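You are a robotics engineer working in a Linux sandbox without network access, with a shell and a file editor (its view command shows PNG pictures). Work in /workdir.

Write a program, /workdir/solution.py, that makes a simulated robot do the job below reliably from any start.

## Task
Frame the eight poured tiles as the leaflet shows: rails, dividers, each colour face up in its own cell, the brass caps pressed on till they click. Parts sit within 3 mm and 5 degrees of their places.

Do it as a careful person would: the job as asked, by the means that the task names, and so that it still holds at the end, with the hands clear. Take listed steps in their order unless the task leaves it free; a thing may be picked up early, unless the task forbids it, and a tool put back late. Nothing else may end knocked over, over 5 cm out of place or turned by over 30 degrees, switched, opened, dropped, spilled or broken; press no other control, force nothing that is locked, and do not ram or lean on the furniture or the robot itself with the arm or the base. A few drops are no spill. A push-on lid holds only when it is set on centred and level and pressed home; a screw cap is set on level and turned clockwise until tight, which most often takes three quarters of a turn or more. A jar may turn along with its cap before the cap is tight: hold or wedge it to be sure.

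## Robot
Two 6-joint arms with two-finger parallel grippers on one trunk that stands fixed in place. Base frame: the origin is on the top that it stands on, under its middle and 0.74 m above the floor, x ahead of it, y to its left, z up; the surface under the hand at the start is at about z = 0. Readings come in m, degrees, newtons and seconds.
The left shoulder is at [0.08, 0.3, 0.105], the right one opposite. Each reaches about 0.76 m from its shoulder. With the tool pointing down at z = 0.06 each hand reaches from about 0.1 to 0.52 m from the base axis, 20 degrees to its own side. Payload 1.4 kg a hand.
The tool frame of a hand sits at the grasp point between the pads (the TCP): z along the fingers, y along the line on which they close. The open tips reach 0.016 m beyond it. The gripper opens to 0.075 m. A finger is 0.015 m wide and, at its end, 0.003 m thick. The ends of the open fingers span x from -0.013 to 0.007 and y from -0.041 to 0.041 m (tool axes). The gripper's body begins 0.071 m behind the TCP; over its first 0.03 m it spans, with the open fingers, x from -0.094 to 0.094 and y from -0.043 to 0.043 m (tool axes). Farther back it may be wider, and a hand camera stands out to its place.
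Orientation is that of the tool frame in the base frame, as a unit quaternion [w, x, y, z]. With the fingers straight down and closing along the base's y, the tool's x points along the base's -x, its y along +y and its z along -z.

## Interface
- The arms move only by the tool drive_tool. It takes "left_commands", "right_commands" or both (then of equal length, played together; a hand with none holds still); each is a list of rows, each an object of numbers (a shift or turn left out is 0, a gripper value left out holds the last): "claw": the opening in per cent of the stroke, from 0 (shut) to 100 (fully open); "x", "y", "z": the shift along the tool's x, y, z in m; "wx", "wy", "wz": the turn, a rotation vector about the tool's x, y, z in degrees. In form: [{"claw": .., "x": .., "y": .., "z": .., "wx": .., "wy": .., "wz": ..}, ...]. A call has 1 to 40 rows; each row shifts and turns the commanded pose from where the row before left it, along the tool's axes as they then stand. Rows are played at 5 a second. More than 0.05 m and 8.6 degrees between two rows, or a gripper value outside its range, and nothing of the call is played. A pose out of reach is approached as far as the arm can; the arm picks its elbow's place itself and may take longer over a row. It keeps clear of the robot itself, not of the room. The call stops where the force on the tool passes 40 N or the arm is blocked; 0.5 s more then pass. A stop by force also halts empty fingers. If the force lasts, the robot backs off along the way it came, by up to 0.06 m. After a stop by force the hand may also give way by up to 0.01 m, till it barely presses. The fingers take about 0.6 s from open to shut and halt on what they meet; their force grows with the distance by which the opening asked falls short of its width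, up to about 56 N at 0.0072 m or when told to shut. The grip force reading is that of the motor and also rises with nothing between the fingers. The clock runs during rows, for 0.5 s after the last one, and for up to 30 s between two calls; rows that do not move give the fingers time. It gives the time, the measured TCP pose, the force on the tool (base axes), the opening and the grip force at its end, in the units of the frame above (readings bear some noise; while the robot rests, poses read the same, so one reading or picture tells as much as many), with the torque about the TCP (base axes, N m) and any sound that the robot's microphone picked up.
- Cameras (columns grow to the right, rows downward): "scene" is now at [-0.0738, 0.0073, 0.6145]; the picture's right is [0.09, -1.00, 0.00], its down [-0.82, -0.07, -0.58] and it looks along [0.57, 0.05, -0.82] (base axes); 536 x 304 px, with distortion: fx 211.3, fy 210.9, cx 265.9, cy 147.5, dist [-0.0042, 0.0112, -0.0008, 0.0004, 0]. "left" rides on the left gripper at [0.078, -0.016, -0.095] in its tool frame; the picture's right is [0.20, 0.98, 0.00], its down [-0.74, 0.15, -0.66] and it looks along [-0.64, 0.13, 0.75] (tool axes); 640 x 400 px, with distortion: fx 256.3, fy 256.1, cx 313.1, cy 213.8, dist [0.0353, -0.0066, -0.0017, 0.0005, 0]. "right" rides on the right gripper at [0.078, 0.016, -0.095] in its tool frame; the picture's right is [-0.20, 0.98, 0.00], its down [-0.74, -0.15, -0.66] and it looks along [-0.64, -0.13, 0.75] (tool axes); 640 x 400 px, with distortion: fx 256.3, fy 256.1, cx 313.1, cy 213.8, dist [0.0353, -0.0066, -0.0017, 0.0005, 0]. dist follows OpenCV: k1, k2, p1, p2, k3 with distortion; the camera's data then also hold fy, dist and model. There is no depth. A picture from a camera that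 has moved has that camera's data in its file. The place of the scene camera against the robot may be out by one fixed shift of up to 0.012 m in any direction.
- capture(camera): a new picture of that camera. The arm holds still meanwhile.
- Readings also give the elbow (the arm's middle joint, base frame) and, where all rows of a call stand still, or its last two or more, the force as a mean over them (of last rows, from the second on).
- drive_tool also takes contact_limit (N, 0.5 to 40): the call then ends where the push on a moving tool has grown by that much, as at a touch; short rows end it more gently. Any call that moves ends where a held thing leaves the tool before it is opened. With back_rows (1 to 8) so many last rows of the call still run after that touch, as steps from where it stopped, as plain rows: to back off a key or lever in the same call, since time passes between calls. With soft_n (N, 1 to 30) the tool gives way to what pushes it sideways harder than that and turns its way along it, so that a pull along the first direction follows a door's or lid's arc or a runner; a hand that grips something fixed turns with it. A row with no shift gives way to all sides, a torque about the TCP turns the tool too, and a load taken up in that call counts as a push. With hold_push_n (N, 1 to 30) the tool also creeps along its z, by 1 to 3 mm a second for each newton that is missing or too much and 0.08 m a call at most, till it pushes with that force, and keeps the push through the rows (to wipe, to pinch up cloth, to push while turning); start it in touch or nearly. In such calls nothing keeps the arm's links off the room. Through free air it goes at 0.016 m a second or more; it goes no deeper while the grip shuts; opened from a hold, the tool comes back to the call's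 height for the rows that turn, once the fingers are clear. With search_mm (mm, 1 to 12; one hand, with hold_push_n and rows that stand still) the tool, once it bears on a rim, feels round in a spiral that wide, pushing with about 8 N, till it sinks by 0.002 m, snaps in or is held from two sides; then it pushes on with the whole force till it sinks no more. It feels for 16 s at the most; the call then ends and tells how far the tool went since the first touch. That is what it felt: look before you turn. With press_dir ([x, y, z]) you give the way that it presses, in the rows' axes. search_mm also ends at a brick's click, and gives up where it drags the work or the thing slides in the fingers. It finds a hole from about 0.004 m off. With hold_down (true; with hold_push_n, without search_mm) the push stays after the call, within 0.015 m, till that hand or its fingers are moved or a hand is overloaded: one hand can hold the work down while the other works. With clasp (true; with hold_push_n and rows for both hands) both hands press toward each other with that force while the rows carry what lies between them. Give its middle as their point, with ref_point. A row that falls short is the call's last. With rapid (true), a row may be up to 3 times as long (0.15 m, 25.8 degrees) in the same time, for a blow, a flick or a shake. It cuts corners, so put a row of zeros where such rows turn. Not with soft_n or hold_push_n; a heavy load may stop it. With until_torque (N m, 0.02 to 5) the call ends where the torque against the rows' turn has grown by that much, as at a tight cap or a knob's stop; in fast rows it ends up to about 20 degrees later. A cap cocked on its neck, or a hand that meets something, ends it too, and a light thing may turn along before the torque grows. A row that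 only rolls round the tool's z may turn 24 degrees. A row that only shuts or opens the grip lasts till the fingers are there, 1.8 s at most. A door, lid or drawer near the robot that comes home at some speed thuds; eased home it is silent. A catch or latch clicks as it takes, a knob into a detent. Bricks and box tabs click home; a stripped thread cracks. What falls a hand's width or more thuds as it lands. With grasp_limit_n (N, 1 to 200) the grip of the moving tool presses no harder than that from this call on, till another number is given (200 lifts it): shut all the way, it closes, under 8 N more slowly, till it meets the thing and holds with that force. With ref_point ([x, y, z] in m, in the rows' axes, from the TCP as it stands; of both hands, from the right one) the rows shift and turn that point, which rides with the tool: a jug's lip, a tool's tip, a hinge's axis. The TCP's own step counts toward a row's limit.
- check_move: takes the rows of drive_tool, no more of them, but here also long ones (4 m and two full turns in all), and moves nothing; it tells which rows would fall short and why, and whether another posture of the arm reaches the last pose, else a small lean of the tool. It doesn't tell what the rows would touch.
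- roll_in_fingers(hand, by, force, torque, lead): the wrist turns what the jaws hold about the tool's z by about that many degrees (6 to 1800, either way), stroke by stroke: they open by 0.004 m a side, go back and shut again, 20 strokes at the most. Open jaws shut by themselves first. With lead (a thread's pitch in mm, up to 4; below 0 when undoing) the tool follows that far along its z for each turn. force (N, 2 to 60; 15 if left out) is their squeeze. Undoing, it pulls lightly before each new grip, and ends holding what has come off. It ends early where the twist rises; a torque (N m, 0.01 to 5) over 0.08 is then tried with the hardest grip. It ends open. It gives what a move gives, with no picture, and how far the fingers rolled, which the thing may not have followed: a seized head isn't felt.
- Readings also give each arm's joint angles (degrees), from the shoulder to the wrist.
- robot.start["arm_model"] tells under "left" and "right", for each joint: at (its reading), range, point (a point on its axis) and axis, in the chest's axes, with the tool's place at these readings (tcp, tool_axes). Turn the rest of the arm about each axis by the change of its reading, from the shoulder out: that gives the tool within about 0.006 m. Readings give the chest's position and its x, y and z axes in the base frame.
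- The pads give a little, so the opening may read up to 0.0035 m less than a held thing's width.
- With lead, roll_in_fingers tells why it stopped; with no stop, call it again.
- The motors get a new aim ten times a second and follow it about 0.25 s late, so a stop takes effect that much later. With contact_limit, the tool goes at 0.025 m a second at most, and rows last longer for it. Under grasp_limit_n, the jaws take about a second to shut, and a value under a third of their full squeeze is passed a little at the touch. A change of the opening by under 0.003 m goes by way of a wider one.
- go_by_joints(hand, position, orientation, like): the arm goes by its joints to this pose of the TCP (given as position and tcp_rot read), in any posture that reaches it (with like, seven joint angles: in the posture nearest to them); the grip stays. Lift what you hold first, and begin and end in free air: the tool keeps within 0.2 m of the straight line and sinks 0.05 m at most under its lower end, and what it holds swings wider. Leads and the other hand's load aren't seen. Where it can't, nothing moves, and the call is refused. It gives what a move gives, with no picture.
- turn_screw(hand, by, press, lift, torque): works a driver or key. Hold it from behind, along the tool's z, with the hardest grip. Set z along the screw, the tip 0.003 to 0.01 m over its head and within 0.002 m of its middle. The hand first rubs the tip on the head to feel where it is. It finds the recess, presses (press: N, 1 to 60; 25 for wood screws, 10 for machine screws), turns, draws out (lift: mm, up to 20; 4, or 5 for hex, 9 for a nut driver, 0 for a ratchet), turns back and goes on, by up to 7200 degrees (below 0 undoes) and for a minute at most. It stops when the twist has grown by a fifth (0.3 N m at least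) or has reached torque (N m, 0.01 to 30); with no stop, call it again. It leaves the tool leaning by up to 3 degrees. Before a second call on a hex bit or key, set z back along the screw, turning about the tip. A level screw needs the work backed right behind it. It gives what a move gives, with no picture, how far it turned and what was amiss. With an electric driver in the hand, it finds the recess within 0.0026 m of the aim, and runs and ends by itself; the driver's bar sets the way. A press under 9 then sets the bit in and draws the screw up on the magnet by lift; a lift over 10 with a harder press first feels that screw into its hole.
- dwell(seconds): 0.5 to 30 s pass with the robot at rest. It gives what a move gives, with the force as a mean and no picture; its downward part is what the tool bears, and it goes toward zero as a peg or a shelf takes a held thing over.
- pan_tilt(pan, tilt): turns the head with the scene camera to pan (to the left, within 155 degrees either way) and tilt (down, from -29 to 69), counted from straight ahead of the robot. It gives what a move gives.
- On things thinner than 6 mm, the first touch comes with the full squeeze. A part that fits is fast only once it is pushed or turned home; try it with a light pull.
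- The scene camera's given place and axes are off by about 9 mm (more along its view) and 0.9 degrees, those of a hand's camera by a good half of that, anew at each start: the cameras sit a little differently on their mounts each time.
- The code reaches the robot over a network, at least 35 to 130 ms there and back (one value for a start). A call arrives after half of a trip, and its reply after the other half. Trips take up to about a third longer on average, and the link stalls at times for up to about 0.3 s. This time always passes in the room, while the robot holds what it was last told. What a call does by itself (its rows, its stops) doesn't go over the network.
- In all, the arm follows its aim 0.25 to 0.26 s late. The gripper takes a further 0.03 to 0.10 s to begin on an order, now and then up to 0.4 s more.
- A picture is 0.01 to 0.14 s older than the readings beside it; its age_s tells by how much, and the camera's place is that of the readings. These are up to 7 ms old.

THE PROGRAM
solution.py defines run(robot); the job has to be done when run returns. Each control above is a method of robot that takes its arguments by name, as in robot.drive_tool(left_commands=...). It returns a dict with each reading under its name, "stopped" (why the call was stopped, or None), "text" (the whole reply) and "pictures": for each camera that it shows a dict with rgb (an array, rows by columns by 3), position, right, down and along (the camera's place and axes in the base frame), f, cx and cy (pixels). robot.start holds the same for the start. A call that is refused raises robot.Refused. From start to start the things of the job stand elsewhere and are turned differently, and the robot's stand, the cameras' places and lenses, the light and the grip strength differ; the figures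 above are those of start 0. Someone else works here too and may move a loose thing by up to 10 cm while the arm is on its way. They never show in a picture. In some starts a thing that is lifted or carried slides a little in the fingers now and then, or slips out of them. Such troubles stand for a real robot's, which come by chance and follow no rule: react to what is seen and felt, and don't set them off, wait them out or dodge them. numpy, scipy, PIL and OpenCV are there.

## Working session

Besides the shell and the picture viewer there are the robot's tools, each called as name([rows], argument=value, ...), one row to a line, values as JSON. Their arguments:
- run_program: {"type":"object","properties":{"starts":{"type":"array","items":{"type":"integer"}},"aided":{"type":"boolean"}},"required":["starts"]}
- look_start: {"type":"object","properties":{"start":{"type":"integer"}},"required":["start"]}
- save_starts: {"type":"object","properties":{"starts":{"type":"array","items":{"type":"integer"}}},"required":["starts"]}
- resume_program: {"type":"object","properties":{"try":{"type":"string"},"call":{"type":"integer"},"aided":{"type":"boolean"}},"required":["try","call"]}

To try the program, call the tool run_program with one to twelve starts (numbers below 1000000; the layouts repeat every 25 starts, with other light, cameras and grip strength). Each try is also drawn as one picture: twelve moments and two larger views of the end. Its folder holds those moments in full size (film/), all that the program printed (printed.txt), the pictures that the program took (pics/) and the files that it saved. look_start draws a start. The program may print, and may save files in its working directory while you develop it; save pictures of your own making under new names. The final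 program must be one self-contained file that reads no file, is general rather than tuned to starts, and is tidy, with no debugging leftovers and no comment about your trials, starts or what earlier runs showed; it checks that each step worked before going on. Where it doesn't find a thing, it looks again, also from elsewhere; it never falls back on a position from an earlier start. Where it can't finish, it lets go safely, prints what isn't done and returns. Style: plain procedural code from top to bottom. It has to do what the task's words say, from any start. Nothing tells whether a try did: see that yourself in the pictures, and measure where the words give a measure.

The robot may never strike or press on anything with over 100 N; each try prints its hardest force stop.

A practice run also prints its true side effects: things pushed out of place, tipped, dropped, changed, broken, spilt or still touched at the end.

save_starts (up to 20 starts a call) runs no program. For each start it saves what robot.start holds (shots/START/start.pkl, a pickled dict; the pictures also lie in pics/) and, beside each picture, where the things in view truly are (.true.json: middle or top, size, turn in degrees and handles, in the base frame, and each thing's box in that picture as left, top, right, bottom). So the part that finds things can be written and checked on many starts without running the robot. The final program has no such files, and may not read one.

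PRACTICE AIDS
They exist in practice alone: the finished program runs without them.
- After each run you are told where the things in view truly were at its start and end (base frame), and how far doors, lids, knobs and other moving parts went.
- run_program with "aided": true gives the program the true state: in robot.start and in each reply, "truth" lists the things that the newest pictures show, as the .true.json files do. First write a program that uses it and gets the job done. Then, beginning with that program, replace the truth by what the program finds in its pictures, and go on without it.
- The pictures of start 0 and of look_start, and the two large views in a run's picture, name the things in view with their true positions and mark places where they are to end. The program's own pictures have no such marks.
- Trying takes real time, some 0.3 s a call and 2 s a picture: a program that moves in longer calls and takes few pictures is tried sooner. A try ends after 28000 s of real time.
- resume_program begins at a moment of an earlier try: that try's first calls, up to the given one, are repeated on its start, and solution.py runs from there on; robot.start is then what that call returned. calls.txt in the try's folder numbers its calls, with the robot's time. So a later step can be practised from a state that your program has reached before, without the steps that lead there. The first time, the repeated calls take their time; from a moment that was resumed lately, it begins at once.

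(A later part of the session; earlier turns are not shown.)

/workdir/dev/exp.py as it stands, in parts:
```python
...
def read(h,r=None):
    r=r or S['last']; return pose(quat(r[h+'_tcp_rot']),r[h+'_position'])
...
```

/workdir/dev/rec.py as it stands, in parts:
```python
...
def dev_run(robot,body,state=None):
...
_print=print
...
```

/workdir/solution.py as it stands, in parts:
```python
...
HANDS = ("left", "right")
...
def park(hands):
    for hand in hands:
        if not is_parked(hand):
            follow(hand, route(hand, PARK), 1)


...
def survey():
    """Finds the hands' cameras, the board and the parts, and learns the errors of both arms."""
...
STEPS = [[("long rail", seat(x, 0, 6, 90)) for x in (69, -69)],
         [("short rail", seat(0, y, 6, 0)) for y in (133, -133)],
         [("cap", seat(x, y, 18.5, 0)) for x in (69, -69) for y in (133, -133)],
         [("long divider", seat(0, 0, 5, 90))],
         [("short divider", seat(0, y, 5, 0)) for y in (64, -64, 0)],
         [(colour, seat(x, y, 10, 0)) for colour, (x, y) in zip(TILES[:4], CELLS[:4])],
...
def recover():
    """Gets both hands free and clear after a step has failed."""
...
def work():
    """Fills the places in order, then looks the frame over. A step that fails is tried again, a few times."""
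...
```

```bash
cd /workdir; ls runs/035_start240/pics | grep png | tr '\n' ' '; cat mont.py; cat dev/rec.py; cat dev/loader.py; cat dev/dv.py
```

```text
000_left.png 000_right.png 000_scene.png 003_left.png 011_right.png 017_scene.png 018_scene.png 021_left.png 023_left.png 025_left.png 030_right.png 032_right.png 035_right.png 039_right.png 042_right.png 048_right.png 050_right.png 052_right.png 056_right.png 063_right.png 067_right.png 070_right.png 076_right.png 078_right.png 080_right.png 084_right.png 091_right.png 095_right.png 098_right.png 104_right.png 106_right.png 108_right.png 112_right.png 118_right.png 123_right.png 128_right.png 132_right.png 136_right.png 142_right.png 147_right.png 151_right.png 155_right.png 160_right.png 163_right.png 166_right.png 172_right.png 177_right.png 182_right.png 185_right.png 190_right.png 195_right.png 199_right.png 204_right.png 209_right.png 212_right.png 217_right.png 222_right.png 226_right.png 231_right.png import sys,cv2,numpy as np
def mont(files,out,cols=3,scale=1.0):
    ims=[]
    for f in files:
        im=cv2.imread(f) if isinstance(f,str) else f
        im=cv2.resize(im,None,fx=scale,fy=scale,interpolation=cv2.INTER_CUBIC if scale>1 else cv2.INTER_AREA) if scale!=1 else im.copy()
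        if isinstance(f,str): cv2.putText(im,f.split('/')[-1][:-4],(4,14),0,.5,(0,0,255),1)
        ims.append(im)
    H=max(i.shape[0] for i in ims);W=max(i.shape[1] for i in ims)
    ims=[cv2.copyMakeBorder(i,0,H-i.shape[0],0,W-i.shape[1],0) for i in ims]
    while len(ims)%cols: ims.append(np.zeros_like(ims[0]))
    cv2.imwrite(out,np.vstack([np.hstack(ims[r:r+cols]) for r in range(0,len(ims),cols)]))
if __name__=='__main__':
    mont(sys.argv[3:],'/workdir/pics/m.png',int(sys.argv[1]),float(sys.argv[2]))
# development wrapper: logs calls, draws overlays, saves the state for resuming
import pickle,copy,traceback,functools
LOG=open('log.txt','w');RAW=open('raw.pkl','wb')
def say(*a):
    print(f"[{Rec.n} {world['reply'].get('clock',0):.0f}s]",*a,file=LOG,flush=True)
class Rec:
    n=0;truth=[]
    def __init__(s,robot): s.r=robot;s.start=robot.start;s.Refused=robot.Refused
    def __getattr__(s,name):
        def f(**k):
            Rec.n+=1;r=getattr(s.r,name)(**k)
            if name!='capture': pickle.dump((Rec.n,name,k,{a:b for a,b in r.items() if a not in('pictures','truth','text')},{h:world[h]['aim'] for h in HANDS if h in world},sys._getframe(3).f_code.co_name,sys._getframe(5).f_code.co_name),RAW);RAW.flush()
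            if name=='capture': Rec.truth=r.get('truth') or []
            if name=='drive_tool':
                h='left' if 'left_commands' in k else 'right';R=k[h+'_commands'];o={a:b for a,b in k.items() if 'commands' not in a and a!='press_dir'}
                extra={a:b for a,b in r.items() if not a.startswith(('left_','right_','chest','head','text','truth','pictures','clock','stopped in','stops so')) and b and 'allow' not in a}
                if 'changed by as much' in extra.get('stopped',''): extra['stopped']='TOUCH'
                if o or extra or VERBOSE: say('drive',h[0],len(R),f"{np.linalg.norm([sum(x.get(c,0) for x in R) for c in 'xyz'])*1000:.1f}",*o.values(),'F',r[h+'_contact_force'],'op',r[h+'_opening'],extra or '')
            return r
        return f
VERBOSE=False
def save_state(tag):
    pickle.dump((Rec.n,{k:v for k,v in world.items() if k!='robot'}),open(f'state_{Rec.n:04d}_{tag}.pkl','wb'))
def errs(th):
    T=[t for t in Rec.truth if kind_of(t['name'])==upright(th['kind'])]
    if not T or th['state']=='lost': return ''
    P=pose_of(th);t=min(T,key=lambda t:np.linalg.norm(P[:3,3]-t['centre']));s=symmetry(th['kind'])/DEG
    return f"true z {t['centre'][2]*1000:.0f} t{t['tilt']}"
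_study=study
def study(view):
    pickle.dump(({'truth':Rec.truth,**{k:v for k,v in view.items() if k not in('image','chances')}},{k:v for k,v in world.items() if k not in('robot','bare','room','reply')}),open(f'view_{Rec.n:04d}.pkl','wb'))
    H=[t for t in world['things'] if t['state']==view['camera']];P0=H and H[0]['pose'];C0=camera_pose(view)
    ok=_study(view)
    bad=[f"{t['kind']}:{t['samples']}:{t['agreement']:.2f}" for t in world['things'] if t['state']!='lost' and t.get('samples',0)>15 and t['agreement']<.5]
    s=f"cam {np.linalg.norm(gap(C0,camera_pose(view))[:3])*1000:.1f}"
    if H:
        t=H[0];s+=f" held {t['samples']}:{t['agreement']:.2f}:{t['ends']:.2f} slid {np.round(gap(P0,t['pose'])/spread(1,1),1)[[0,2,4]]}"
        if CUR.get('place') is not None:
            g=gap(target_of(t,CUR['place']),pose_of(t))/spread(1,1)
            if np.abs(g[:2]).max()<20: s+=f" off {np.round(g,1)} {errs(t)}"
    say('study',view['camera'][0],'' if ok else 'UNMATCHED',f"{view['agreement']:.2f}",s,bad or '')
    cv2.imwrite(f"v{Rec.n:04d}.jpg",draw(view,1 if view['camera']!='scene' else 2),[cv2.IMWRITE_JPEG_QUALITY,90])
    return ok
CUR={}
def hook(name,before=None,after=None):
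    f=globals()[name]
    def g(*a,**k):
        if before: before(*a,**k)
        r=f(*a,**k)
        if after: after(r,*a,**k)
        return r
    globals()[name]=g
hook('bring',lambda kind,place:(CUR.clear(),say('=== BRING',kind,place[:2,3]*1000),save_state('bring')))
hook('choose_plan',after=lambda p,t,*a:say('plan',t['kind'],np.round(t['pose'][:2,3]*1000),desc(p),np.round(p['spot'][:3,3]*1000) if 'spot' in p else ''))
hook('set_in',lambda t,p:(CUR.update(place=p['place']),world.update(cur=(t,p)),save_state('set')))
hook('sits_well',after=lambda r,h,t,p:say('SITS',r,t['samples'],round(t['agreement'],2),round(t['worse half'],2),round(t['ends'],2),np.round(gap(world['board']['pose']@p,t['pose'])/spread(1,1),1),errs(t)))
hook('refit',lambda v,t,*n:CUR.update(P=t['pose'],a=t['agreement']),lambda r,v,t,*n:say('REFIT',t['kind'],round(CUR['a'],2),round(t['agreement'],2),np.round(gap(CUR['P'],t['pose'])/spread(1,1),1)))
hook('pinched',lambda k,f:say('pinch',np.round(f[:3,3]*1000,1),'op',[opening_of(h) for h in HANDS]))
hook('wiggle',lambda t,p,s:say('WIGGLE',round(s*1000,1)))
hook('adjust',lambda t:(CUR.update(place=t['place']),say('ADJUST',t['kind'],round(off_centre(t,t['place'])*1000,1))))
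hook('look_over',after=lambda r:say('FINAL',[round(float(np.linalg.norm((inverse(world['board']['pose']@t['place'])@t['pose'])[:2,3])*1000),1) for t in standing()[2:] if 'place' in t]))
hook('make_room',lambda t,p:say('MAKEROOM',t['kind']))
hook('peer_at',lambda p:say('PEER',p*1000))
hook('search',lambda t:say('SEARCH',t['kind'],t['pose'][:3,3]*1000))
def _exam(r,t,f):
    T=[x for x in Rec.truth if kind_of(x['name'])==upright(t['kind'])];T=sorted(T,key=lambda x:np.linalg.norm(f[:3,3]-x['centre']))[:1]
    say('EXAMINED',r,t['kind'],np.round(t['pose'][:3,3]*1000),'tilt',round(np.degrees(np.arccos(min(1,t['pose'][2,2])))),'from',np.round(f[:2,3]*1000),[(x['centre'],x['yaw'],x['tilt']) for x in T])
hook('examine',lambda t,f:(world.update(cur=(t,f)),save_state('exam')),_exam)
hook('put_down',lambda h,s,p:say('PUT',held_by(h)['kind'],len(p),np.round(s[:3,3]*1000)))
MAXFAIL=8
def dev_run(robot,body,state=None):
    t0=time.time();robot=Rec(robot)
    try:
        if state:
            Rec.n,w=pickle.load(open(state,'rb'));world.update(w,robot=robot);world.setdefault('clicks',0)
            for h in HANDS: world[h].setdefault('awkward',[])
            for t in world['things']: t.setdefault('ends',1)
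        else: set_up(robot)
        body()
    except Exception:
        say(traceback.format_exc());_print(traceback.format_exc()[-150:])
    save_state('end');say('real',time.time()-t0)
_print=print
def print(*a,**k):
    if 'file' in k: return _print(*a,**k)
    say('PRINT',*a);Rec.fails=getattr(Rec,'fails',0)+1
    if Rec.fails>MAXFAIL: raise RuntimeError('too many failures')
def layout_of(start):
    P=np.array([t['centre'] for t in start['truth']]);best=[]
    for n in range(25):
        j=json.load(open(f'/workdir/shots/{n}/pics/000_scene.true.json'));j=j if isinstance(j,list) else j['things']
        Q=np.array([t['centre'] for t in j]);best.append((np.linalg.norm(P[:,None]-Q,axis=2).min(1)<.004).sum())
    return int(np.argmax(best))
exec(open('/workdir/dev/dv.py').read())
exec(open('/workdir/dev/rec.py').read())
def body():
    survey();work();recover();park(HANDS);_print('ALL SET')
def run(robot):
    dev_run(robot,body)
import pickle,sys,time,glob,os
for f in sorted(glob.glob('/workdir/src/p*.py')): exec(compile(open(f).read(),f,'exec'))
sys.path.insert(0,'/workdir')
from mont import mont
np.set_printoptions(precision=2,suppress=True,linewidth=220)
class Fake:
    def __init__(s,start): s.start=start
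def kind_of(n): return {'corner cap':'cap','long frame rail':'long rail','short frame rail':'short rail'}.get(n,n.split()[0] if 'poured tile' in n else n)
def draw(view,sc=2,pts=True):
    im=cv2.resize(view['rgb'][...,::-1],None,fx=sc,fy=sc,interpolation=cv2.INTER_CUBIC);B=bodies_in(view)
    S,off,q=match_edges(view,B,3,1)
    for u,g in zip(project(view,S[:,:3]),(q>.45)&(np.abs(off)<1.2)): cv2.circle(im,tuple(np.round(((u+.5)*sc-.5)*8).astype(int)),8 if sc>1 else 6,(0,200,0) if g else (255,0,255),-1,cv2.LINE_AA,3)
    return im
def ortho(view,z=.008,res=.002,img=None,x=(-.02,.74),y=(.85,-.65)):
    xs,ys=np.meshgrid(np.arange(x[1],x[0],-res),np.arange(y[0],y[1],-res),indexing='ij')
    P=np.stack([xs,ys,xs*0+z],-1);return sample(view['image'] if img is None else img,project(view,apply(inverse(camera_pose(view)),P)))
def use_truth(truths,sh=.5,an=.5):
    for t in {tuple(t['centre']):t for L in truths for t in L}.values():
        th=[a for a in world['things'] if a['kind']==kind_of(t['name']) and a['state']=='lost']
        if th: lay(th[0],flat_pose(*t['centre'],t['yaw']*DEG),sh,an);th[0]['t']=t
def labels(v):
    chance_of(v,'table');C=dict(COLOURS,table=(200,200,200),other=(0,0,0),white=(255,255,255),grey=(0,255,255),cream=(255,255,0),brass=(255,0,255))
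    return (sum(c[...,None]*np.array(C[k]) for k,c in v['chances'].items() if k in C)*(.5+.5*v['clear'][...,None])).astype(np.uint8)[...,::-1]
def desc(p):
    if not np.isfinite(p['cost']): return 'NONE'
    g=p['grasp'];z=g[:3,2];x=g[:3,0];y=g[:3,1]
    return f"{p['hand'][0]}{'R' if 'spot' in p else ''} c{p['cost']:.1f} p{np.degrees(np.arcsin(-x[2])):.0f}"+(f" r{np.degrees(np.arcsin(y[2])):.0f}" if abs(y[2])>.01 else '')+(f" s{np.degrees(np.arcsin(y[0])):.0f}" if .05<abs(y[0])<.9 else '')+f" h{apply(g,TIPS)[0,0]*1000:.0f}"
def mapimg():
    im=np.dstack([(np.clip(world['room']*2000+128,0,255)).astype(np.uint8)]*3);im[world['room']<0,2]=200
    for a in standing(): cv2.polylines(im,[footprint(a,MAP_CORNER,0)],True,(255,0,0))
    y=int((world['nest']['pose'][1,3]+1.2)/CELL);return im[50:500,y-320:y+320][::-1,::-1].copy()
def why(t,hand,rough=False,lift=.012):
    k=t['kind'];tools,costs=grasps(k,rough);F=(t['pose']@twins(k)@tools[:,None]).reshape(-1,4,4)
    j,room=solve(world[hand],np.stack([F,shifted(F,Z*lift)]));c=clearances(hand,j[0],hand_balls(2*(HALF[k][1]+FINGER_GAP)),obstacles(t))
    room=room.min(0)/DEG;ok=room>1.5
    print(k,hand,t['pose'][:2,3]*1000,'ik ok',ok.sum(),'best room',room.max().round(1),*([f'near {c[1][ok].max()*1000:.1f} around {c[2][ok].max()*1000:.1f}'] if ok.any() else []))
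import json
def load_pic(f):
    j=json.load(open(f[:-4]+'.json'));j['rgb']=cv2.imread(f)[...,::-1].copy();return j
def freefit(view,bodies,n=1,firm=spread(8,3),stages=((10,2),(6,1),(4,1),(3,1),(3,1)),w=2):
    # the first n bodies move together (step in the camera's frame)
    off=np.zeros(6);Fm=np.diag(firm**-2.);c=pose(bodies[0][1][:3,3])
    for reach,scale in stages:
        M=c@step(off)@inverse(c);B=[(s,M@f,u) for s,f,u in bodies[:n]]+[(s,f,None) for s,f,u in bodies[n:]]
        S,m,q=match_edges(view,B,reach,scale);sl=edge_slopes(view,S,c);ch=np.zeros(6)
        for width in np.geomspace(reach,w,6):
            W=sl.T*edge_weights(q,m-sl@ch,width,scale);ch=np.linalg.solve(W@sl+Fm,W@m-Fm@off)
        off=off+ch
    return c@step(off)@inverse(c),S,m-sl@ch,q,B

def load_view(f):
    v,w=pickle.load(open(f,'rb'));world.update(w)
    fix_old()
    if 'fixtures' not in w: world['fixtures']=[]
    for h in HANDS: world[h].setdefault('awkward',[])
    d=os.path.dirname(f);n=int(f[-8:-4]);S=sorted(glob.glob(d+'/state_*'));S=[x for x in S if int(x.split('state_')[1][:4])<=n][-1:] or S[:1]
    world['long divider']=world['things'][10];w=pickle.load(open(S[0],'rb'))[1];world.update(bare=w['bare'],room=w['room'],reply=w['reply'])
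    v['image']=evenly_lit(v);return v
def fix_old():
    world.setdefault('fixtures',[])
def load_state(f):
    world.update(pickle.load(open(f,'rb'))[1]);fix_old()
```

```bash
cd /workdir; P=runs/035_start240/pics; python3 mont.py 3 0.8 $P/098_right.png $P/108_right.png $P/112_right.png $P/118_right.png $P/123_right.png $P/128_right.png $P/147_right.png $P/163_right.png $P/185_right.png
```

```text
(no output)
```

View /workdir/pics/m.png

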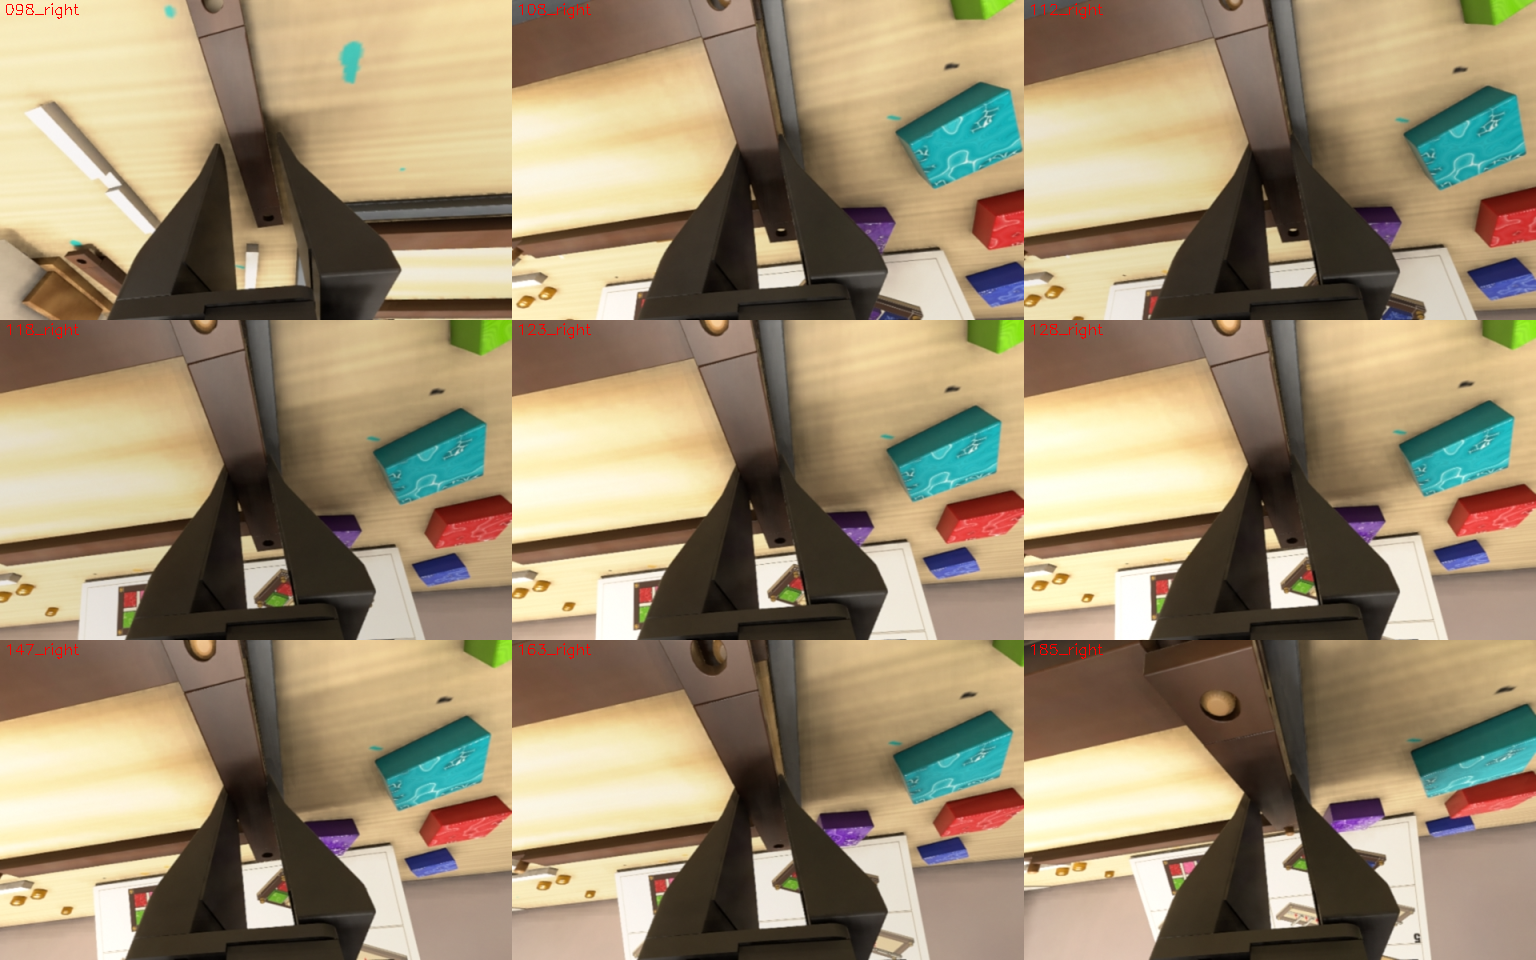

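```bash
cd /workdir; cat > dev/loader_rails.py <<'E'
exec(open('/workdir/dev/dv.py').read())
exec(open('/workdir/dev/rec.py').read())
def body():
    survey()
    del STEPS[2:]
    globals()['look_over']=lambda:None
    work();recover();park(HANDS);_print('ALL SET')
def run(robot):
    dev_run(robot,body)
E
cp dev/loader_rails.py solution.py; grep -n "STEPS" src/*.py; rm -f runs/02[3-5]*/view_*.pkl; du -sh /workdir; grep -l "does not go in" runs/0[2-3]*/log.txt; grep -c "WIGGLE" runs/03[0-4]*/log.txt
```

```text
src/p7_plan.py:11:STEPS = [[("long rail", seat(x, 0, 6, 90)) for x in (69, -69)],
src/p9_run.py:72:    return [(kind, place) for places in STEPS for kind, place in places if not any(
2.2G	/workdir
runs/022_start107/log.txt
runs/032_start163/log.txt:0
runs/032_start188/log.txt:0
runs/033_start163/log.txt:0
runs/033_start188/log.txt:0
runs/034_start163/log.txt:12
runs/034_start204/log.txt:14
runs/034_start207/log.txt:10
runs/034_start211/log.txt:8
runs/034_start213/log.txt:14
runs/034_start216/log.txt:3
```

```bash
cd /workdir; cat src/p2_shapes.py src/p3_filter.py
```

```text
# ---------------------------------------------------------------- shapes (in millimetres)

# Colours as they look once the picture is scaled so that the table has its own colour.
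TABLE = np.array([205.0, 180.0, 135.0])
COLOURS = {
    "grey": (120, 122, 121), "wood": (240, 220, 155), "peg": (190, 130, 72), "brown": (108, 82, 62),
    "white": (250, 250, 238), "brass": (190, 140, 30), "bore": (85, 55, 10), "black": (45, 42, 38),
    "teal": (47, 170, 174), "gold": (238, 175, 62), "cream": (252, 242, 195), "green": (136, 212, 47),
    "blue": (70, 90, 182), "purple": (108, 58, 145), "pink": (255, 130, 178), "red": (212, 56, 53),
}
SIDE_LIGHT = np.array([0.55, 0.49, 0.42])
TILES = ("teal", "gold", "cream", "green", "blue", "purple", "pink", "red")
SIZES = {"nest": (182, 310, 11.4), "board": (160, 288, 8), "long rail": (288, 22, 12), "short rail": (160, 22, 12),
         "cap": (16, 16, 13), "long divider": (243, 12, 10), "short divider": (115, 12, 10)}
SIZES.update({colour: (50, 50, 20) for colour in TILES})
HALF = {kind: np.array(size) * MM / 2 for kind, size in SIZES.items()}
PARTS = list(SIZES)[2:]
HALF.update(peg=np.array([4, 4, 10]) * MM, rack=np.array([107, 80, 69]) * MM, leaflet=np.array([80, 210, 133]) * MM)
# A part that has tumbled counts as a kind of its own, with a level frame: its name with one of these endings.
STANCES = ("", " on its side", " upside down")
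BOARD_TOP = 13 * MM
TILE_BEVEL = 0.8
# Pixels by which light and blur may make a whole body look fatter or thinner.
GROWTH = 0.6


def solid(corners, colour, side_light=SIDE_LIGHT):
    """A convex solid with its faces, their colours, and sample points along its edges."""
    corners = np.array(corners, float) * MM
    planes = ConvexHull(corners).equations
    planes = planes[np.unique(np.round(planes, 5) + 0.0, axis=0, return_index=True)[1]]
    lies_on = np.abs(corners @ planes[:, :3].T + planes[:, 3]) < 1e-7
    edges = []
    for i, j in itertools.combinations(range(len(corners)), 2):
        faces = planes[lies_on[i] & lies_on[j], :3]
        if len(faces) >= 2:
            span = corners[j] - corners[i]
            count = max(1, round(np.linalg.norm(span) / (1.5 * MM)))
            edges += [np.r_[corners[i] + span * (k + 0.5) / count, span / count, faces[0], faces[1]]
                      for k in range(count)]
    colours = np.where(planes[:, 2:3] > 0.5, 1.0, side_light) * COLOURS[colour]
    return {"corners": corners, "planes": planes, "edges": np.array(edges), "colour": colour, "colours": colours}


def block(colour, xs, ys, zs, side_light=SIDE_LIGHT):
    return solid(list(itertools.product(xs, ys, zs)), colour, side_light)


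def turned(colour, x, y, rings):
    angles = np.arange(12) * np.pi / 6
    return solid([(x + 1.02 * r * np.cos(a), y + 1.02 * r * np.sin(a), z) for r, z in rings for a in angles], colour)


def finger(side, pad, shift=0.0):
    """The solids of one finger, from its tip up, grown by pad."""
    rings = [[(x, side * (y + shift), z) for x in (7 + pad, back - pad) for y in (inner - pad, outer + pad)]
             for z, back, inner, outer in ((16 + pad, -5.5, 0.4, 3.1), (-10.2, -27.5, 1, 7.6),
                                           (-46.1, -61.9, 3.9, 22.5), (-62.6, -98.5, 5.4, 51))]
    return [solid(lower + upper, "black") for lower, upper in zip(rings, rings[1:])]


def upright(kind):
    return kind.removesuffix(STANCES[1]).removesuffix(STANCES[2])


def is_bar(kind):
    return upright(kind).endswith(("rail", "divider"))


def tipped(kind, angle):
    """The turn by which a part goes from one stance toward the next."""
    return turn((X if is_bar(kind) else Y) * angle * DEG)


def stance_turn(kind):
    """The pose of the upright part in the frame of a stance."""
    return pose(axes=tipped(kind, 90 * STANCES.index(kind.removeprefix(upright(kind)))))


def make_shapes():
    rounded = [np.multiply(signs, np.array([25, 25, 10]) - TILE_BEVEL * (1 - axis))
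               for signs in itertools.product((-1, 1), repeat=3) for axis in (X, Y, Z)]
    shapes = {colour: [solid(rounded, colour)] for colour in TILES}
    walls = [((-90.9, -80.7), (-155.1, 155.1)), ((80.7, 90.9), (30, 155.1)), ((80.7, 90.9), (-155.1, -30)),
             ((-80.7, 80.7), (144.7, 155.1)), ((-80.7, 80.7), (-155.1, -144.7))]
    shapes["nest"] = [block("grey", xs, ys, (-5.7, 5.7)) for xs, ys in walls]
    shapes["nest"] += [block("black", (-80.7, 80.7), (-144.7, 144.7), (-5.7, -0.7)),
                       block("grey", (80.7, 90.9), (-30, 30), (-5.7, -0.7))]
    shapes["board"] = [block("wood", (-80, 80), (-144, 144), (-4, 4), 0.45 * SIDE_LIGHT),
                       block("brass", (80, 103), (-12, 12), (-4, -2))]
    shapes["board"] += [turned("peg", x, y, ((3.9, 4), (3.9, 22.5), (3, 24))) for x in (-69, 69) for y in (-133, 133)]
    shapes["long rail"] = [block("brown", (-144, 144), (-11, 11), (-6, 0)),
                           block("brown", (-121.5, 121.5), (-11, 11), (0, 6))]
    shapes["short rail"] = [block("brown", (-57.5, 57.5), (-11, 11), (-6, 0)),
                            block("brown", (-80, 80), (-11, 11), (0, 6))]
    shapes["long divider"] = [block("white", (-121.5, 121.5), (-6, 6), (-5, 0))]
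    shapes["long divider"] += [block("white", (x - 25.5, x + 25.5), (-6, 6), (0, 5)) for x in (-96, -32, 32, 96)]
    shapes["short divider"] = [block("white", (-57.5, 57.5), (-6, 6), (0, 5))]
    shapes["short divider"] += [block("white", (x - 25.5, x + 25.5), (-6, 6), (-5, 0)) for x in (-32, 32)]
    shapes["cap"] = [turned("brass", 0, 0, ((8, -6.5), (8, 2.5), (6, 5.3), (2.5, 6.5))),
                     turned("bore", 0, 0, ((4.3, -6.55), (4.3, -6.45)))]
    sheet = [(x + 0.577 * z, y, z) for x in (0, 3) for y in (-210, 210) for z in (-127, 133)]
    shapes["leaflet"] = [solid(sheet, "white", 0.85)]
    shapes["rack"] = [block("peg", (-60, 60), (-78, 78), (-69, -61))]
    for y in (-60, -20, 20, 60):
        shapes["rack"] += [block("white", (-105, 105), (y - 2, y + 2), (-61, 69), 0.62),
                           block("peg", (-50, 50), (y - 10, y + 10), (-61, -31))]
    for kind in [part + stance for part in PARTS for stance in STANCES[1:]]:
        shapes[kind] = [solid(apply(stance_turn(kind), part["corners"]) / MM, part["colour"])
                        for part in shapes[upright(kind)]]
        HALF[kind] = np.abs(stance_turn(kind)[:3, :3] @ HALF[upright(kind)])
    return shapes


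SHAPES = make_shapes()
FINGER_MASKS = {side: finger(side, 0.8) for side in (-1, 1)}
PALM_MASK = [block("black", (-95, 9), (-90, 90), (-100, -64.5))]


# ---------------------------------------------------------------- pictures

def to_pixels(view, rays):
    k1, k2, p1, p2, k3 = view["dist"]
    x, y = rays[..., 0], rays[..., 1]
    square = np.minimum(x * x + y * y, 4)
    scale = 1 + square * (k1 + square * (k2 + square * k3))
    return np.stack([view["f"] * (x * scale + 2 * p1 * x * y + p2 * (square + 2 * x * x)) + view["cx"],
                     view["fy"] * (y * scale + p1 * (square + 2 * y * y) + 2 * p2 * x * y) + view["cy"]], -1)


def to_rays(view, pixels):
    lens = np.array([[view["f"], 0, view["cx"]], [0, view["fy"], view["cy"]], [0, 0, 1]])
    return cv2.undistortPoints(np.array(pixels, float).reshape(-1, 1, 2), lens, np.array(view["dist"])).reshape(-1, 2)


def project(view, points):
    """Pixels of points in the camera's frame; those behind it land far outside the picture."""
    depth = points[..., 2:]
    return np.where(depth > 0.01, to_pixels(view, points[..., :2] / np.maximum(depth, 0.01)), -1e4)


def sample(image, pixels, outside=cv2.BORDER_CONSTANT):
    pixels = pixels.astype(np.float32)
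    return cv2.remap(image, pixels[..., 0], pixels[..., 1], cv2.INTER_LINEAR, borderMode=outside)


def cast(rays, bodies):
    """Depth, colour and body number along camera rays.

    A body is (solids, pose in the camera, use). Its use is true if its edges are to be matched, False if it is
    only background, and None if it masks the picture.
    """
    rays = np.c_[rays, np.ones(len(rays))].astype(np.float32)
    depth, colour, owner = np.full(len(rays), 9.0), np.tile(TABLE, (len(rays), 1)), np.full(len(rays), -1)
    for number, (solids, frame, _) in enumerate(bodies):
        for part in solids:
            corners = apply(frame, part["corners"])
            if corners[:, 2].min() > 0.01:
                flat = corners[:, :2] / corners[:, 2:]
                (left, top), (right, bottom) = flat.min(0), flat.max(0)
                near = np.flatnonzero((rays[:, 0] > left) & (rays[:, 0] < right)
                                      & (rays[:, 1] > top) & (rays[:, 1] < bottom))
            else:
                near = np.arange(len(rays) * (corners[:, 2].max() > 0.01))
            normals = part["planes"][:, :3] @ frame[:3, :3].T
            heights = part["planes"][:, 3] - normals @ frame[:3, 3]
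            front = heights > 0
            if not len(near) or not front.any():
                continue
            nearness = (normals / -heights[:, None]).astype(np.float32) @ rays[near].T
            face, entry = nearness[front].argmin(0), nearness[front].min(0)
            hit = entry > np.maximum(nearness[~front].max(0), 1 / depth[near])
            depth[near[hit]], owner[near[hit]] = 1 / entry[hit], number
            colour[near[hit]] = part["colours"][front][face[hit]]
    return depth, colour, owner


def edge_samples(view, bodies, spacing):
    """Visible points on the bodies' edges: place in the camera's frame, normal in the picture, body number."""
    height, width = view["image"].shape[:2]
    found = [np.zeros((0, 6))]
    for number, (solids, frame, use) in enumerate(bodies):
        if not use:
            continue
        edges = np.vstack([part["edges"] for part in solids])
        points, spans = apply(frame, edges[:, :3]), edges[:, 3:6] @ frame[:3, :3].T
        eye = inverse(frame)[:3, 3] - edges[:, :3]
        first, second = (eye * edges[:, 6:9]).sum(1) > 0, (eye * edges[:, 9:]).sum(1) > 0
        depth = np.maximum(points[:, 2:], 0.01)
        along = (spans[:, :2] - points[:, :2] / depth * spans[:, 2:]) / depth
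        length = np.linalg.norm(along, axis=1) + 1e-12
        pixels = project(view, points)
        keep = (first != second) | first & ((edges[:, 6:9] * edges[:, 9:]).sum(1) < 0.75)
        keep &= (points[:, 2] > 0.03) & (pixels > 3).all(1) & (pixels < (width - 4, height - 4)).all(1)
        keep &= np.arange(len(edges)) * 0.618034 % 1 < length * view["f"] / spacing
        found.append(np.c_[points, -along[:, 1] / length, along[:, 0] / length, np.full(len(edges), number)][keep])
    found = np.vstack(found)
    return found[cast(found[:, :2] / found[:, 2:3], bodies)[0] > found[:, 2] - 0.4 * MM]


def match_edges(view, bodies, reach, scale):
    """Edge samples (with the way out of their body), how many pixels off each is found, and how alike it looks.

    The hand's shadow changes colours, so close to it a lone edge may also match any sharp edge, as second best.
    """
    samples = edge_samples(view, bodies, (3 if view["camera"] == "scene" else 5) * scale)
    rays, normals = samples[:, :2] / samples[:, 2:3], samples[:, 3:5] * scale / view["f"]
    half, span = 5, int(np.ceil(reach / scale)) + 1
    across = np.arange(-half, half)[:, None] + 0.5
    _, colours, owners = cast((rays[:, None] + across * normals[:, None]).reshape(-1, 2), bodies)
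    steps = np.diff(colours.reshape(-1, 2 * half, 3), axis=1)
    masks, owners = np.array([use is None for _, _, use in bodies] + [False]), owners.reshape(-1, 2 * half)
    samples = np.c_[samples, (owners[:, [0, -1]] == samples[:, 5:]) @ (1, -1)]
    heights = np.linalg.norm(steps, axis=2)
    lone = ((heights[:, 1:-1] > 20).sum(1) == 1) & (samples[:, 2] < 0.2)
    keep = (heights[:, half - 1] > 20) & ~masks[owners].any(1)
    if not keep.any():
        return samples[keep], np.zeros(0), np.zeros(0)
    samples, rays, normals = samples[keep], rays[keep], normals[keep]
    taps = np.arange(1 - half, half)
    blur = np.exp(-0.5 * ((taps[:, None] - taps) / 1.1) ** 2) / (1.1 * 2.5066)
    wanted, plain, window = blur @ steps[keep], blur[half - 1], np.exp(-0.5 * (taps / 3) ** 2)

    image = view["image"] if scale == 1 else cv2.GaussianBlur(view["image"], (0, 0), 0.6 * scale)
    lines = rays[:, None] + (np.arange(-half - span, half + span)[:, None] + 0.5) * normals[:, None]
    sideways = (normals[:, ::-1] * (-1.2, 1.2))[:, None]
    profile = sum(sample(image, to_pixels(view, lines + k * sideways), cv2.BORDER_REPLICATE) for k in (-1, 0, 1)) / 3
    seen = np.lib.stride_tricks.sliding_window_view(np.diff(profile, axis=1), len(taps), axis=1)
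    seen_power = np.einsum("nsci,i->ns", seen * seen, window) + 1e-3
    wanted_power, plain_power = np.einsum("nic,i->n", wanted * wanted, window)[:, None], plain ** 2 @ window
    cross, sharp = np.einsum("nsci,nic->ns", seen, wanted * window[:, None]), np.linalg.norm(seen @ (plain * window), axis=2)
    likeness = np.hstack([
        cross / (2 * np.sqrt(seen_power * wanted_power)) + cross / (seen_power + wanted_power),
        0.75 * sharp / np.sqrt(seen_power * plain_power) * ramp(sharp / plain_power, 6, 22) * lone[keep, None]])
    cross, offsets = np.hstack([cross, sharp]), np.tile(np.arange(-span, span + 1), 2)
    peaks = (cross >= np.roll(cross, 1, 1)) & (cross >= np.roll(cross, -1, 1)) & (np.abs(offsets) < span)
    likeness = np.where(peaks, likeness, -1)
    best, rows = (likeness - 0.15 * (offsets / span) ** 2).argmax(1), np.arange(len(samples))
    before, peak, after = cross[rows, best - 1], cross[rows, best], cross[rows, best + 1]
    fraction = np.clip(0.5 * (before - after) / np.minimum(before - 2 * peak + after, -1e-6), -0.5, 0.5)
    return samples, (offsets[best] + fraction) * scale, likeness[rows, best]


def edge_slopes(view, samples, frame):
    """Pixels that each sample moves for a small step of its body in the body's own axes."""
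    rays = samples[:, :2] / samples[:, 2:3]
    slopes = np.c_[samples[:, 3:5], -(samples[:, 3:5] * rays).sum(1)] * view["f"] / samples[:, 2:3] @ frame[:3, :3]
    return np.c_[slopes, np.cross(apply(inverse(frame), samples[:, :3]), slopes)]


def weigh(samples, slopes, likeness, misses, scale):
    """Weighted slopes for a fit that lets each body grow or shrink a little."""
    weights = np.clip((likeness - 0.35) / 0.4, 0, 1) / (1.5 * scale * (1 + misses ** 2)) ** 2
    growth = (samples[:, 5] == np.unique(samples[:, 5])[:, None]) * samples[:, 6]
    weighted = slopes.T * weights
    return weighted - weighted @ growth.T / (growth ** 2 @ weights + GROWTH ** -2) @ (growth * weights)


def given_pose(picture):
    return pose(picture["position"], squared_up(np.transpose([picture["right"], picture["down"], picture["along"]])))


def tolerances(view, samples):
    """Pixels by which each edge sample may be off and still agree."""
    return 1 + 0.4 * MM * view["f"] / samples[:, 2]


def is_crosswise(slopes):
    """Which edge samples tell where a body lies along its length."""
< truncated lines 272-338 >
... arm["aim"] = arm["rest joints"] = arm["at"]
        arm["nominal mount"] = arm["mount"] = inverse(arm["tool"]) @ given_pose(start["pictures"][hand])
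    spreads = []
    for owner, own in [(world[hand], ERROR_SPREAD) for hand in HANDS] + [(world["head"], spread((7, 7, 14), 0.6))] + [
            (thing, spread(1, 1)) for thing in world["things"]]:
        owner["slot"] = np.arange(len(own)) + len(spreads)
        spreads += list(own)
    world["doubt"] = np.diag(np.square(spreads))


def forget(slot, spreads):
    world["doubt"][slot, :] = world["doubt"][:, slot] = 0
    loosen(slot, spreads)


def loosen(slot, spreads):
    world["doubt"][slot, slot] += spreads ** 2


def grip_doubt(thing, spreads):
    """Doubt of a held thing that may have moved by so much about the point where it is pinched, in the tool's axes."""
    link = carry_over(inverse(thing["pose"]) @ pose(TIPS[0]))
    return link * spreads ** 2 @ link.T


def loosen_grip(thing, spreads):
    world["doubt"][np.ix_(thing["slot"], thing["slot"])] += grip_doubt(thing, spreads)


def lay(thing, frame, shift=4.0, angle=4.0):
    """Notes that a thing lies flat at about this pose."""
    thing.update(state="loose", pose=flat_pose(*frame[:3, 3], yaw_of(frame)))
    forget(thing["slot"], spread((shift, shift, 0.05), (0.03, 0.03, angle)))


def tie(thing, frame, anchor, spreads):
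    """Notes that a thing sits at this pose on another, give or take so much."""
    thing.update(state="set", pose=anchor["pose"] @ frame)
    link, doubt = carry_over(inverse(frame)), world["doubt"]
    doubt[thing["slot"]] = link @ doubt[anchor["slot"]]
    doubt[:, thing["slot"]] = doubt[:, anchor["slot"]] @ link.T
    loosen(thing["slot"], spreads)


def jolt_board():
    """The board may have moved within the little play of its nest, and what is set on it moves along."""
    board, links = world["board"], np.zeros((len(world["doubt"]), 6))
    for thing in world["things"][1:]:
        if thing["state"] == "set":
            links[thing["slot"]] = carry_over(inverse(thing["pose"]) @ board["pose"]) * (1, 1, 0, 0, 0, 1)
            loosen(thing["slot"], spread((0.2, 0.2, 0), (0, 0, 0.1)) * (thing is not board))
    shift_estimate(0.4 * links @ gap(np.eye(4), inverse(board["pose"]) @ world["nest"]["pose"]))
    kept = np.eye(len(links))
    kept[:, board["slot"]] -= 0.4 * links
    world["doubt"] = kept @ world["doubt"] @ kept.T + 0.64 * links * BOARD_PLAY ** 2 @ links.T


def shift_estimate(change):
    for owner in (world["left"], world["right"], world["head"]):
        owner["errors"] = owner["errors"] + change[owner["slot"]]
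    for thing in world["things"]:
        thing["pose"] = thing["pose"] @ step(change[thing["slot"]])


def age_rest(arm, joints):
    """The part of an arm's error that varies with place is forgotten as the arm travels."""
    way = gap(chain(arm, arm["rest joints"])[0], chain(arm, joints)[0])
    kept = np.exp(-np.linalg.norm(way / spread(150, 45)) - 0.02)
    rest = arm["slot"][-6:]
    arm["errors"] = np.r_[arm["errors"][:-6], arm["errors"][-6:] * kept]
    arm["rest joints"] = joints
    world["doubt"][rest, :] *= kept
    world["doubt"][:, rest] *= kept
    loosen(rest, REST_SPREAD * np.sqrt(1 - kept ** 2))
    loosen(arm["slot"], ERROR_SPREAD * 0.004)


def camera_pose(view):
    if view["camera"] == "scene":
        return view["given"] @ step(world["head"]["errors"])
    arm = world[view["camera"]]
    return true_chain(arm, view["joints"])[0] @ arm["mount"]


def camera_effects(view):
    """Step of the camera, in its own axes, for each number in the filter."""
    effects = np.zeros((6, len(world["doubt"])))
    if view["camera"] == "scene":
        effects[:, world["head"]["slot"]] = np.eye(6)
    else:
        arm = world[view["camera"]]
        effects[:, arm["slot"]] = carry_over(inverse(arm["mount"])) @ error_effects(arm, view["joints"])
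    return effects


def hand_masks(view):
    if view["camera"] == "scene":
        return []
    tool = inverse(world[view["camera"]]["mount"])
    return [(FINGER_MASKS[side], tool @ pose(Y * side * view["opening"] / 2), None) for side in (-1, 1)] + [
        (PALM_MASK, tool, None)]


def bodies_in(view):
    """What should show in a view. The pose of a held thing is kept in the frame of its tool."""
    outer, bodies = inverse(camera_pose(view)), []
    for thing in world["things"]:
        if thing["state"] == view["camera"]:
            bodies.append((SHAPES[thing["kind"]], inverse(world[thing["state"]]["mount"]) @ thing["pose"], thing))
        elif thing["state"] in ("loose", "set"):
            frame = outer @ thing["pose"]
            reach = 0.7 if view["camera"] != "scene" else 2
            if -0.1 < frame[2, 3] and np.linalg.norm(frame[:3, 3]) < reach:
                bodies.append((SHAPES[thing["kind"]], frame, thing))
    fixtures = [(SHAPES[fixture["kind"]], outer @ fixture["pose"], False) for fixture in world["fixtures"]]
    return bodies + fixtures + hand_masks(view)


def scene_of(view):
    return view, inverse(camera_pose(view)), bodies_in(view)


def tint(colours):
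    """Colours in a space where distance tells how unlike they are."""
    logs = np.log(np.asarray(colours, np.float32) + 15)
    return logs @ np.array([[0.23, 2, 0], [0.23, -2, 2], [0.23, 0, -2]], np.float32)


def aim_roughly(view):
    """Searches the camera poses that the filter allows for the one whose colours agree best with the picture."""
    height, width = view["image"].shape[:2]
    grid = np.stack(np.meshgrid(np.arange(0, width, 4), np.arange(0, height, 4)), -1)
    rays, bodies = to_rays(view, grid), bodies_in(view)
    depth, colours, owners = cast(rays, bodies)
    riding = np.array([use is None or use and use["state"] in HANDS for _, _, use in bodies] + [False])[owners]
    telling = np.array([bool(use) for _, _, use in bodies] + [False])[owners] & ~riding
    telling &= np.linalg.norm(tint(colours) - tint(TABLE), axis=1) > 0.35
    chosen = world["random"].permutation(np.flatnonzero(telling))[:500]
    effects = camera_effects(view)
    allowed = effects @ world["doubt"] @ effects.T
    if len(chosen) < 20:
        return np.zeros(len(world["doubt"]))
    points, wanted = np.c_[rays[chosen], np.ones(len(chosen))] * depth[chosen, None], tint(colours[chosen])
    image = tint(cv2.GaussianBlur(view["image"], (0, 0), 1.5))
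    image[cv2.resize(riding.reshape(grid.shape[:2]).astype(np.uint8), (width, height)) > 0] = 0
    mean, cloud = np.zeros(6), allowed * 1.5
    for _ in range(10):
        tries = world["random"].multivariate_normal(mean, cloud, 500, method="cholesky")
        seen = sample(image, project(view, apply(inverse(step(tries)), points)))
        best = tries[np.argsort(-np.exp(-((seen - wanted) ** 2).sum(-1) / 0.15).sum(1))[:35]]
        mean, cloud = best.mean(0), np.cov(best.T) * 1.2 + cloud * 0.15
    return world["doubt"] @ effects.T @ np.linalg.solve(allowed, mean)


def fit_edges(view, change, things):
    """Moves the estimate till the edges of these things meet. Notes how well each agrees, and gives the new doubt."""
    doubt, effects, wanted = world["doubt"], camera_effects(view), [id(thing) for thing in things]
    shift_estimate(change)
    for thing in world["things"]:
        thing.update(UNSEEN)
    for reach, scale in stages_for(view):
        bodies = [(shape, frame, use and id(use) in wanted and use) for shape, frame, use in bodies_in(view)]
        samples, misses, likeness = match_edges(view, bodies, reach, scale)
        numbers = np.unique(samples[:, 5]).astype(int)
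        if not len(numbers):
            return doubt
        links, slopes = np.zeros((len(numbers), 6, len(doubt))), np.zeros((len(samples), len(numbers), 6))
        members = samples[:, 5] == numbers[:, None]
        for i, number in enumerate(numbers):
            _, frame, thing = bodies[number]
            links[i] = -carry_over(inverse(frame)) @ effects * (thing["state"] not in HANDS)
            links[i, :, thing["slot"]] += np.eye(6)
            slopes[members[i], i] = edge_slopes(view, samples[members[i]], frame)
        crosswise = is_crosswise(slopes.sum(1))
        links, slopes = links.reshape(-1, len(doubt)), slopes.reshape(len(samples), -1)
        allowed = links @ doubt @ links.T + np.diag(np.tile(VIEW_SPREAD, len(numbers)) ** 2)
        whole, left = misses + slopes @ (links @ change), misses
        sizes, trusted = tolerances(view, samples), np.ones(len(samples), bool)
        for width in np.geomspace(reach, 0.5 * scale + 0.1 * reach, 8):
            weighted = weigh(samples, slopes, likeness * trusted, left / (width * sizes), scale)
            blend = np.linalg.inv(np.eye(len(allowed)) + weighted @ slopes @ allowed)
            pull = blend @ weighted @ whole
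            left = whole - slopes @ (allowed @ pull)
            agreeing = (likeness > 0.45) & (np.abs(left) < sizes)
            shares = (members & agreeing).sum(1) / members.sum(1)
            trusted = (shares > 0.4) @ members if reach <= 3 and width < 1.2 else trusted
        shift_estimate(doubt @ (links.T @ pull) - change)
        change = doubt @ (links.T @ pull)
    for number, own in zip(numbers, members):
        ahead = apply(inverse(bodies[number][1]), samples[:, :3])[:, 0] > 0
        *halves, ends = [(agreeing[own & part].sum() + 2) / ((own & part).sum() + 3) for part in (ahead, ~ahead, crosswise)]
        bodies[number][2].update({"samples": own.sum(), "agreement": agreeing[own].mean(), "worse half": min(halves),
                                  "ends": ends})
    gain = links @ doubt
    doubt = doubt - gain.T @ blend @ weighted @ slopes @ gain
    return (doubt + doubt.T) / 2


def stages_for(view):
    """How far to seek edges, and how much to blur, in pixels, from coarse to fine."""
    return ((5, 1), (3, 1)) if view["camera"] == "scene" else ((16, 3), (10, 2), (5, 1), (3, 1))


def may_be_hidden(view, thing):
    """Whether something tall may stand between a hand's camera and a distant loose thing."""
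    if view["camera"] == "scene" or thing["state"] != "loose":
        return False
    sight = np.linspace(camera_pose(view)[:3, 3], thing["pose"][:3, 3], 20)
    return np.linalg.norm(sight[-1] - sight[0]) > 0.22 and tall_distance(sight).min() < 0


def snapshot():
    return world["doubt"].copy(), [(owner, dict(owner)) for owner in [world[name] for name in HANDS + ("head",)] + world["things"]]


def restore(saved):
    world["doubt"] = saved[0].copy()
    for owner, old in saved[1]:
        owner.update(old)


def study(view):
    """Corrects the filter with a picture. Tells whether the picture could be matched with what is known."""
    before = snapshot()
    things = [thing for thing in world["things"] if not may_be_hidden(view, thing)]
    effects, doubt = camera_effects(view), world["doubt"]
    blur = np.sqrt(np.diag(effects @ doubt @ effects.T) @ [25, 25, 10, 1, 1, 0.5]) * view["f"]
    for attempt in range(int(blur > 8), 3):
        new_doubt = fit_edges(view, aim_roughly(view) if attempt else np.zeros(len(doubt)), things)
        marks = np.array([(thing["samples"], thing["agreement"]) for thing in things if thing["state"] not in HANDS])
        view["agreement"] = marks.prod(1).sum() / max(marks[:, 0].sum(), 1)
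        if view["agreement"] > 0.55 or marks[:, 0].sum() < 15 and not attempt:
            world["doubt"] = new_doubt
            return True
        restore(before)
    world["doubt"] = fit_edges(view, np.zeros(len(doubt)), [thing for thing in things if thing["state"] in HANDS])
    return False


def refit(view, thing, doubt, lift=0.0):
    """Seeks a thing within this doubt from many starts, and moves it if it clearly fits better there."""
    outer = inverse(world[thing["state"]]["mount"] if thing["state"] in HANDS else camera_pose(view))
    shape, others = SHAPES[thing["kind"]], [body for body in bodies_in(view) if body[2] is not thing]
    shifts = world["random"].multivariate_normal(np.r_[Z * lift, 0, 0, 0], doubt, 30, method="cholesky")
    starts, before, needed = thing["pose"] @ step(shifts), snapshot(), max(thing["agreement"] + 0.18, 0.5)
    for stages, kept in ((((9, 1), (4, 1)), 4), (((6, 1), (3, 1), (3, 1)), 1)):
        fits = [fit_alone([(view, outer, others)], shape, start, doubt / 6, stages) for start in starts]
        fits.sort(key=lambda fit: -fit[1] * fit[2] / (fit[1] + 3))
        starts = [fit[0] for fit in fits[:kept]]
    if fits[0][2] > needed:
        thing["pose"] = fits[0][0]
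        forget(thing["slot"], spread(0.05, 0.05))
        world["doubt"][np.ix_(thing["slot"], thing["slot"])] += doubt / 16
        study(view)
        if thing["agreement"] < needed:
            restore(before)


def evenly_lit(view):
    """The picture, scaled smoothly so that the table and the board have their own colours all over it."""
    image = view["rgb"].astype(np.float32)
    height, width = image.shape[:2]
    x, y = np.meshgrid(np.linspace(-1, 1, width), np.linspace(-height / width, height / width, height))
    terms = np.dstack([np.ones_like(x), x, y, x * x, x * y, y * y])
    rays = to_rays(view, np.stack(np.meshgrid(np.arange(0, width, 6), np.arange(0, height, 6)), -1))
    _, colours, owners = cast(rays, bodies_in(view))
    camera = camera_pose(view)
    ways = np.c_[rays, np.ones(len(rays))] @ camera[:3, :3].T
    ground = camera[:2, 3] + ways[:, :2] * camera[2, 3] / np.maximum(-ways[:, 2:], 1e-3)
    table = (np.abs(ground - (0.35, world["nest"]["pose"][1, 3])) < (0.35, 0.5)).all(1)
    table &= (room_at(ground) > 0) | (not world["bare"].any())
    plain = (owners < 0) & table | (colours == COLOURS["wood"]).all(1)
    some = image[::6, ::6].reshape(-1, 3)
    ratios = np.log((some + 1) / colours)
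    plain &= (np.ptp(ratios, axis=1) < 0.3) & (ratios.mean(1) > -0.7)
    if plain.sum() < 40:
        return image
    ratios, rows = ratios[plain], terms[::6, ::6].reshape(-1, 6)[plain]
    field = np.vstack([np.median(ratios, axis=0), np.zeros((5, 3))])
    for scatter in (0.2, 0.15, 0.1, 0.07, 0.07):
        weighted = rows.T / (1 + ((ratios - rows @ field) ** 2).sum(1) / scatter ** 2) ** 2
        field = np.linalg.solve(weighted @ rows + np.diag([0, 1, 1, 2, 2, 2]), weighted @ ratios)
    light = terms @ field
    bounded = np.clip(light.mean(2, keepdims=True), *np.percentile((rows @ field).mean(1), (1, 99)))
    return image / np.exp(bounded + np.median(rows @ field - (rows @ field).mean(1, keepdims=True), axis=0)).astype(np.float32)


def make_view(camera, picture):
    view = dict(picture, camera=camera, given=given_pose(picture))
    if camera != "scene":
        arm = world[camera]
        view["opening"] = world["reply"][camera + "_opening"]
        view["joints"] = solve(arm, view["given"] @ inverse(arm["nominal mount"]), arm["joints"], chain)[0]
        age_rest(arm, view["joints"])
    view["image"] = evenly_lit(view)
    view["clear"] = clear_of_arms(view) if camera == "scene" else np.ones(view["image"].shape[:2], np.uint8)
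    return view
```

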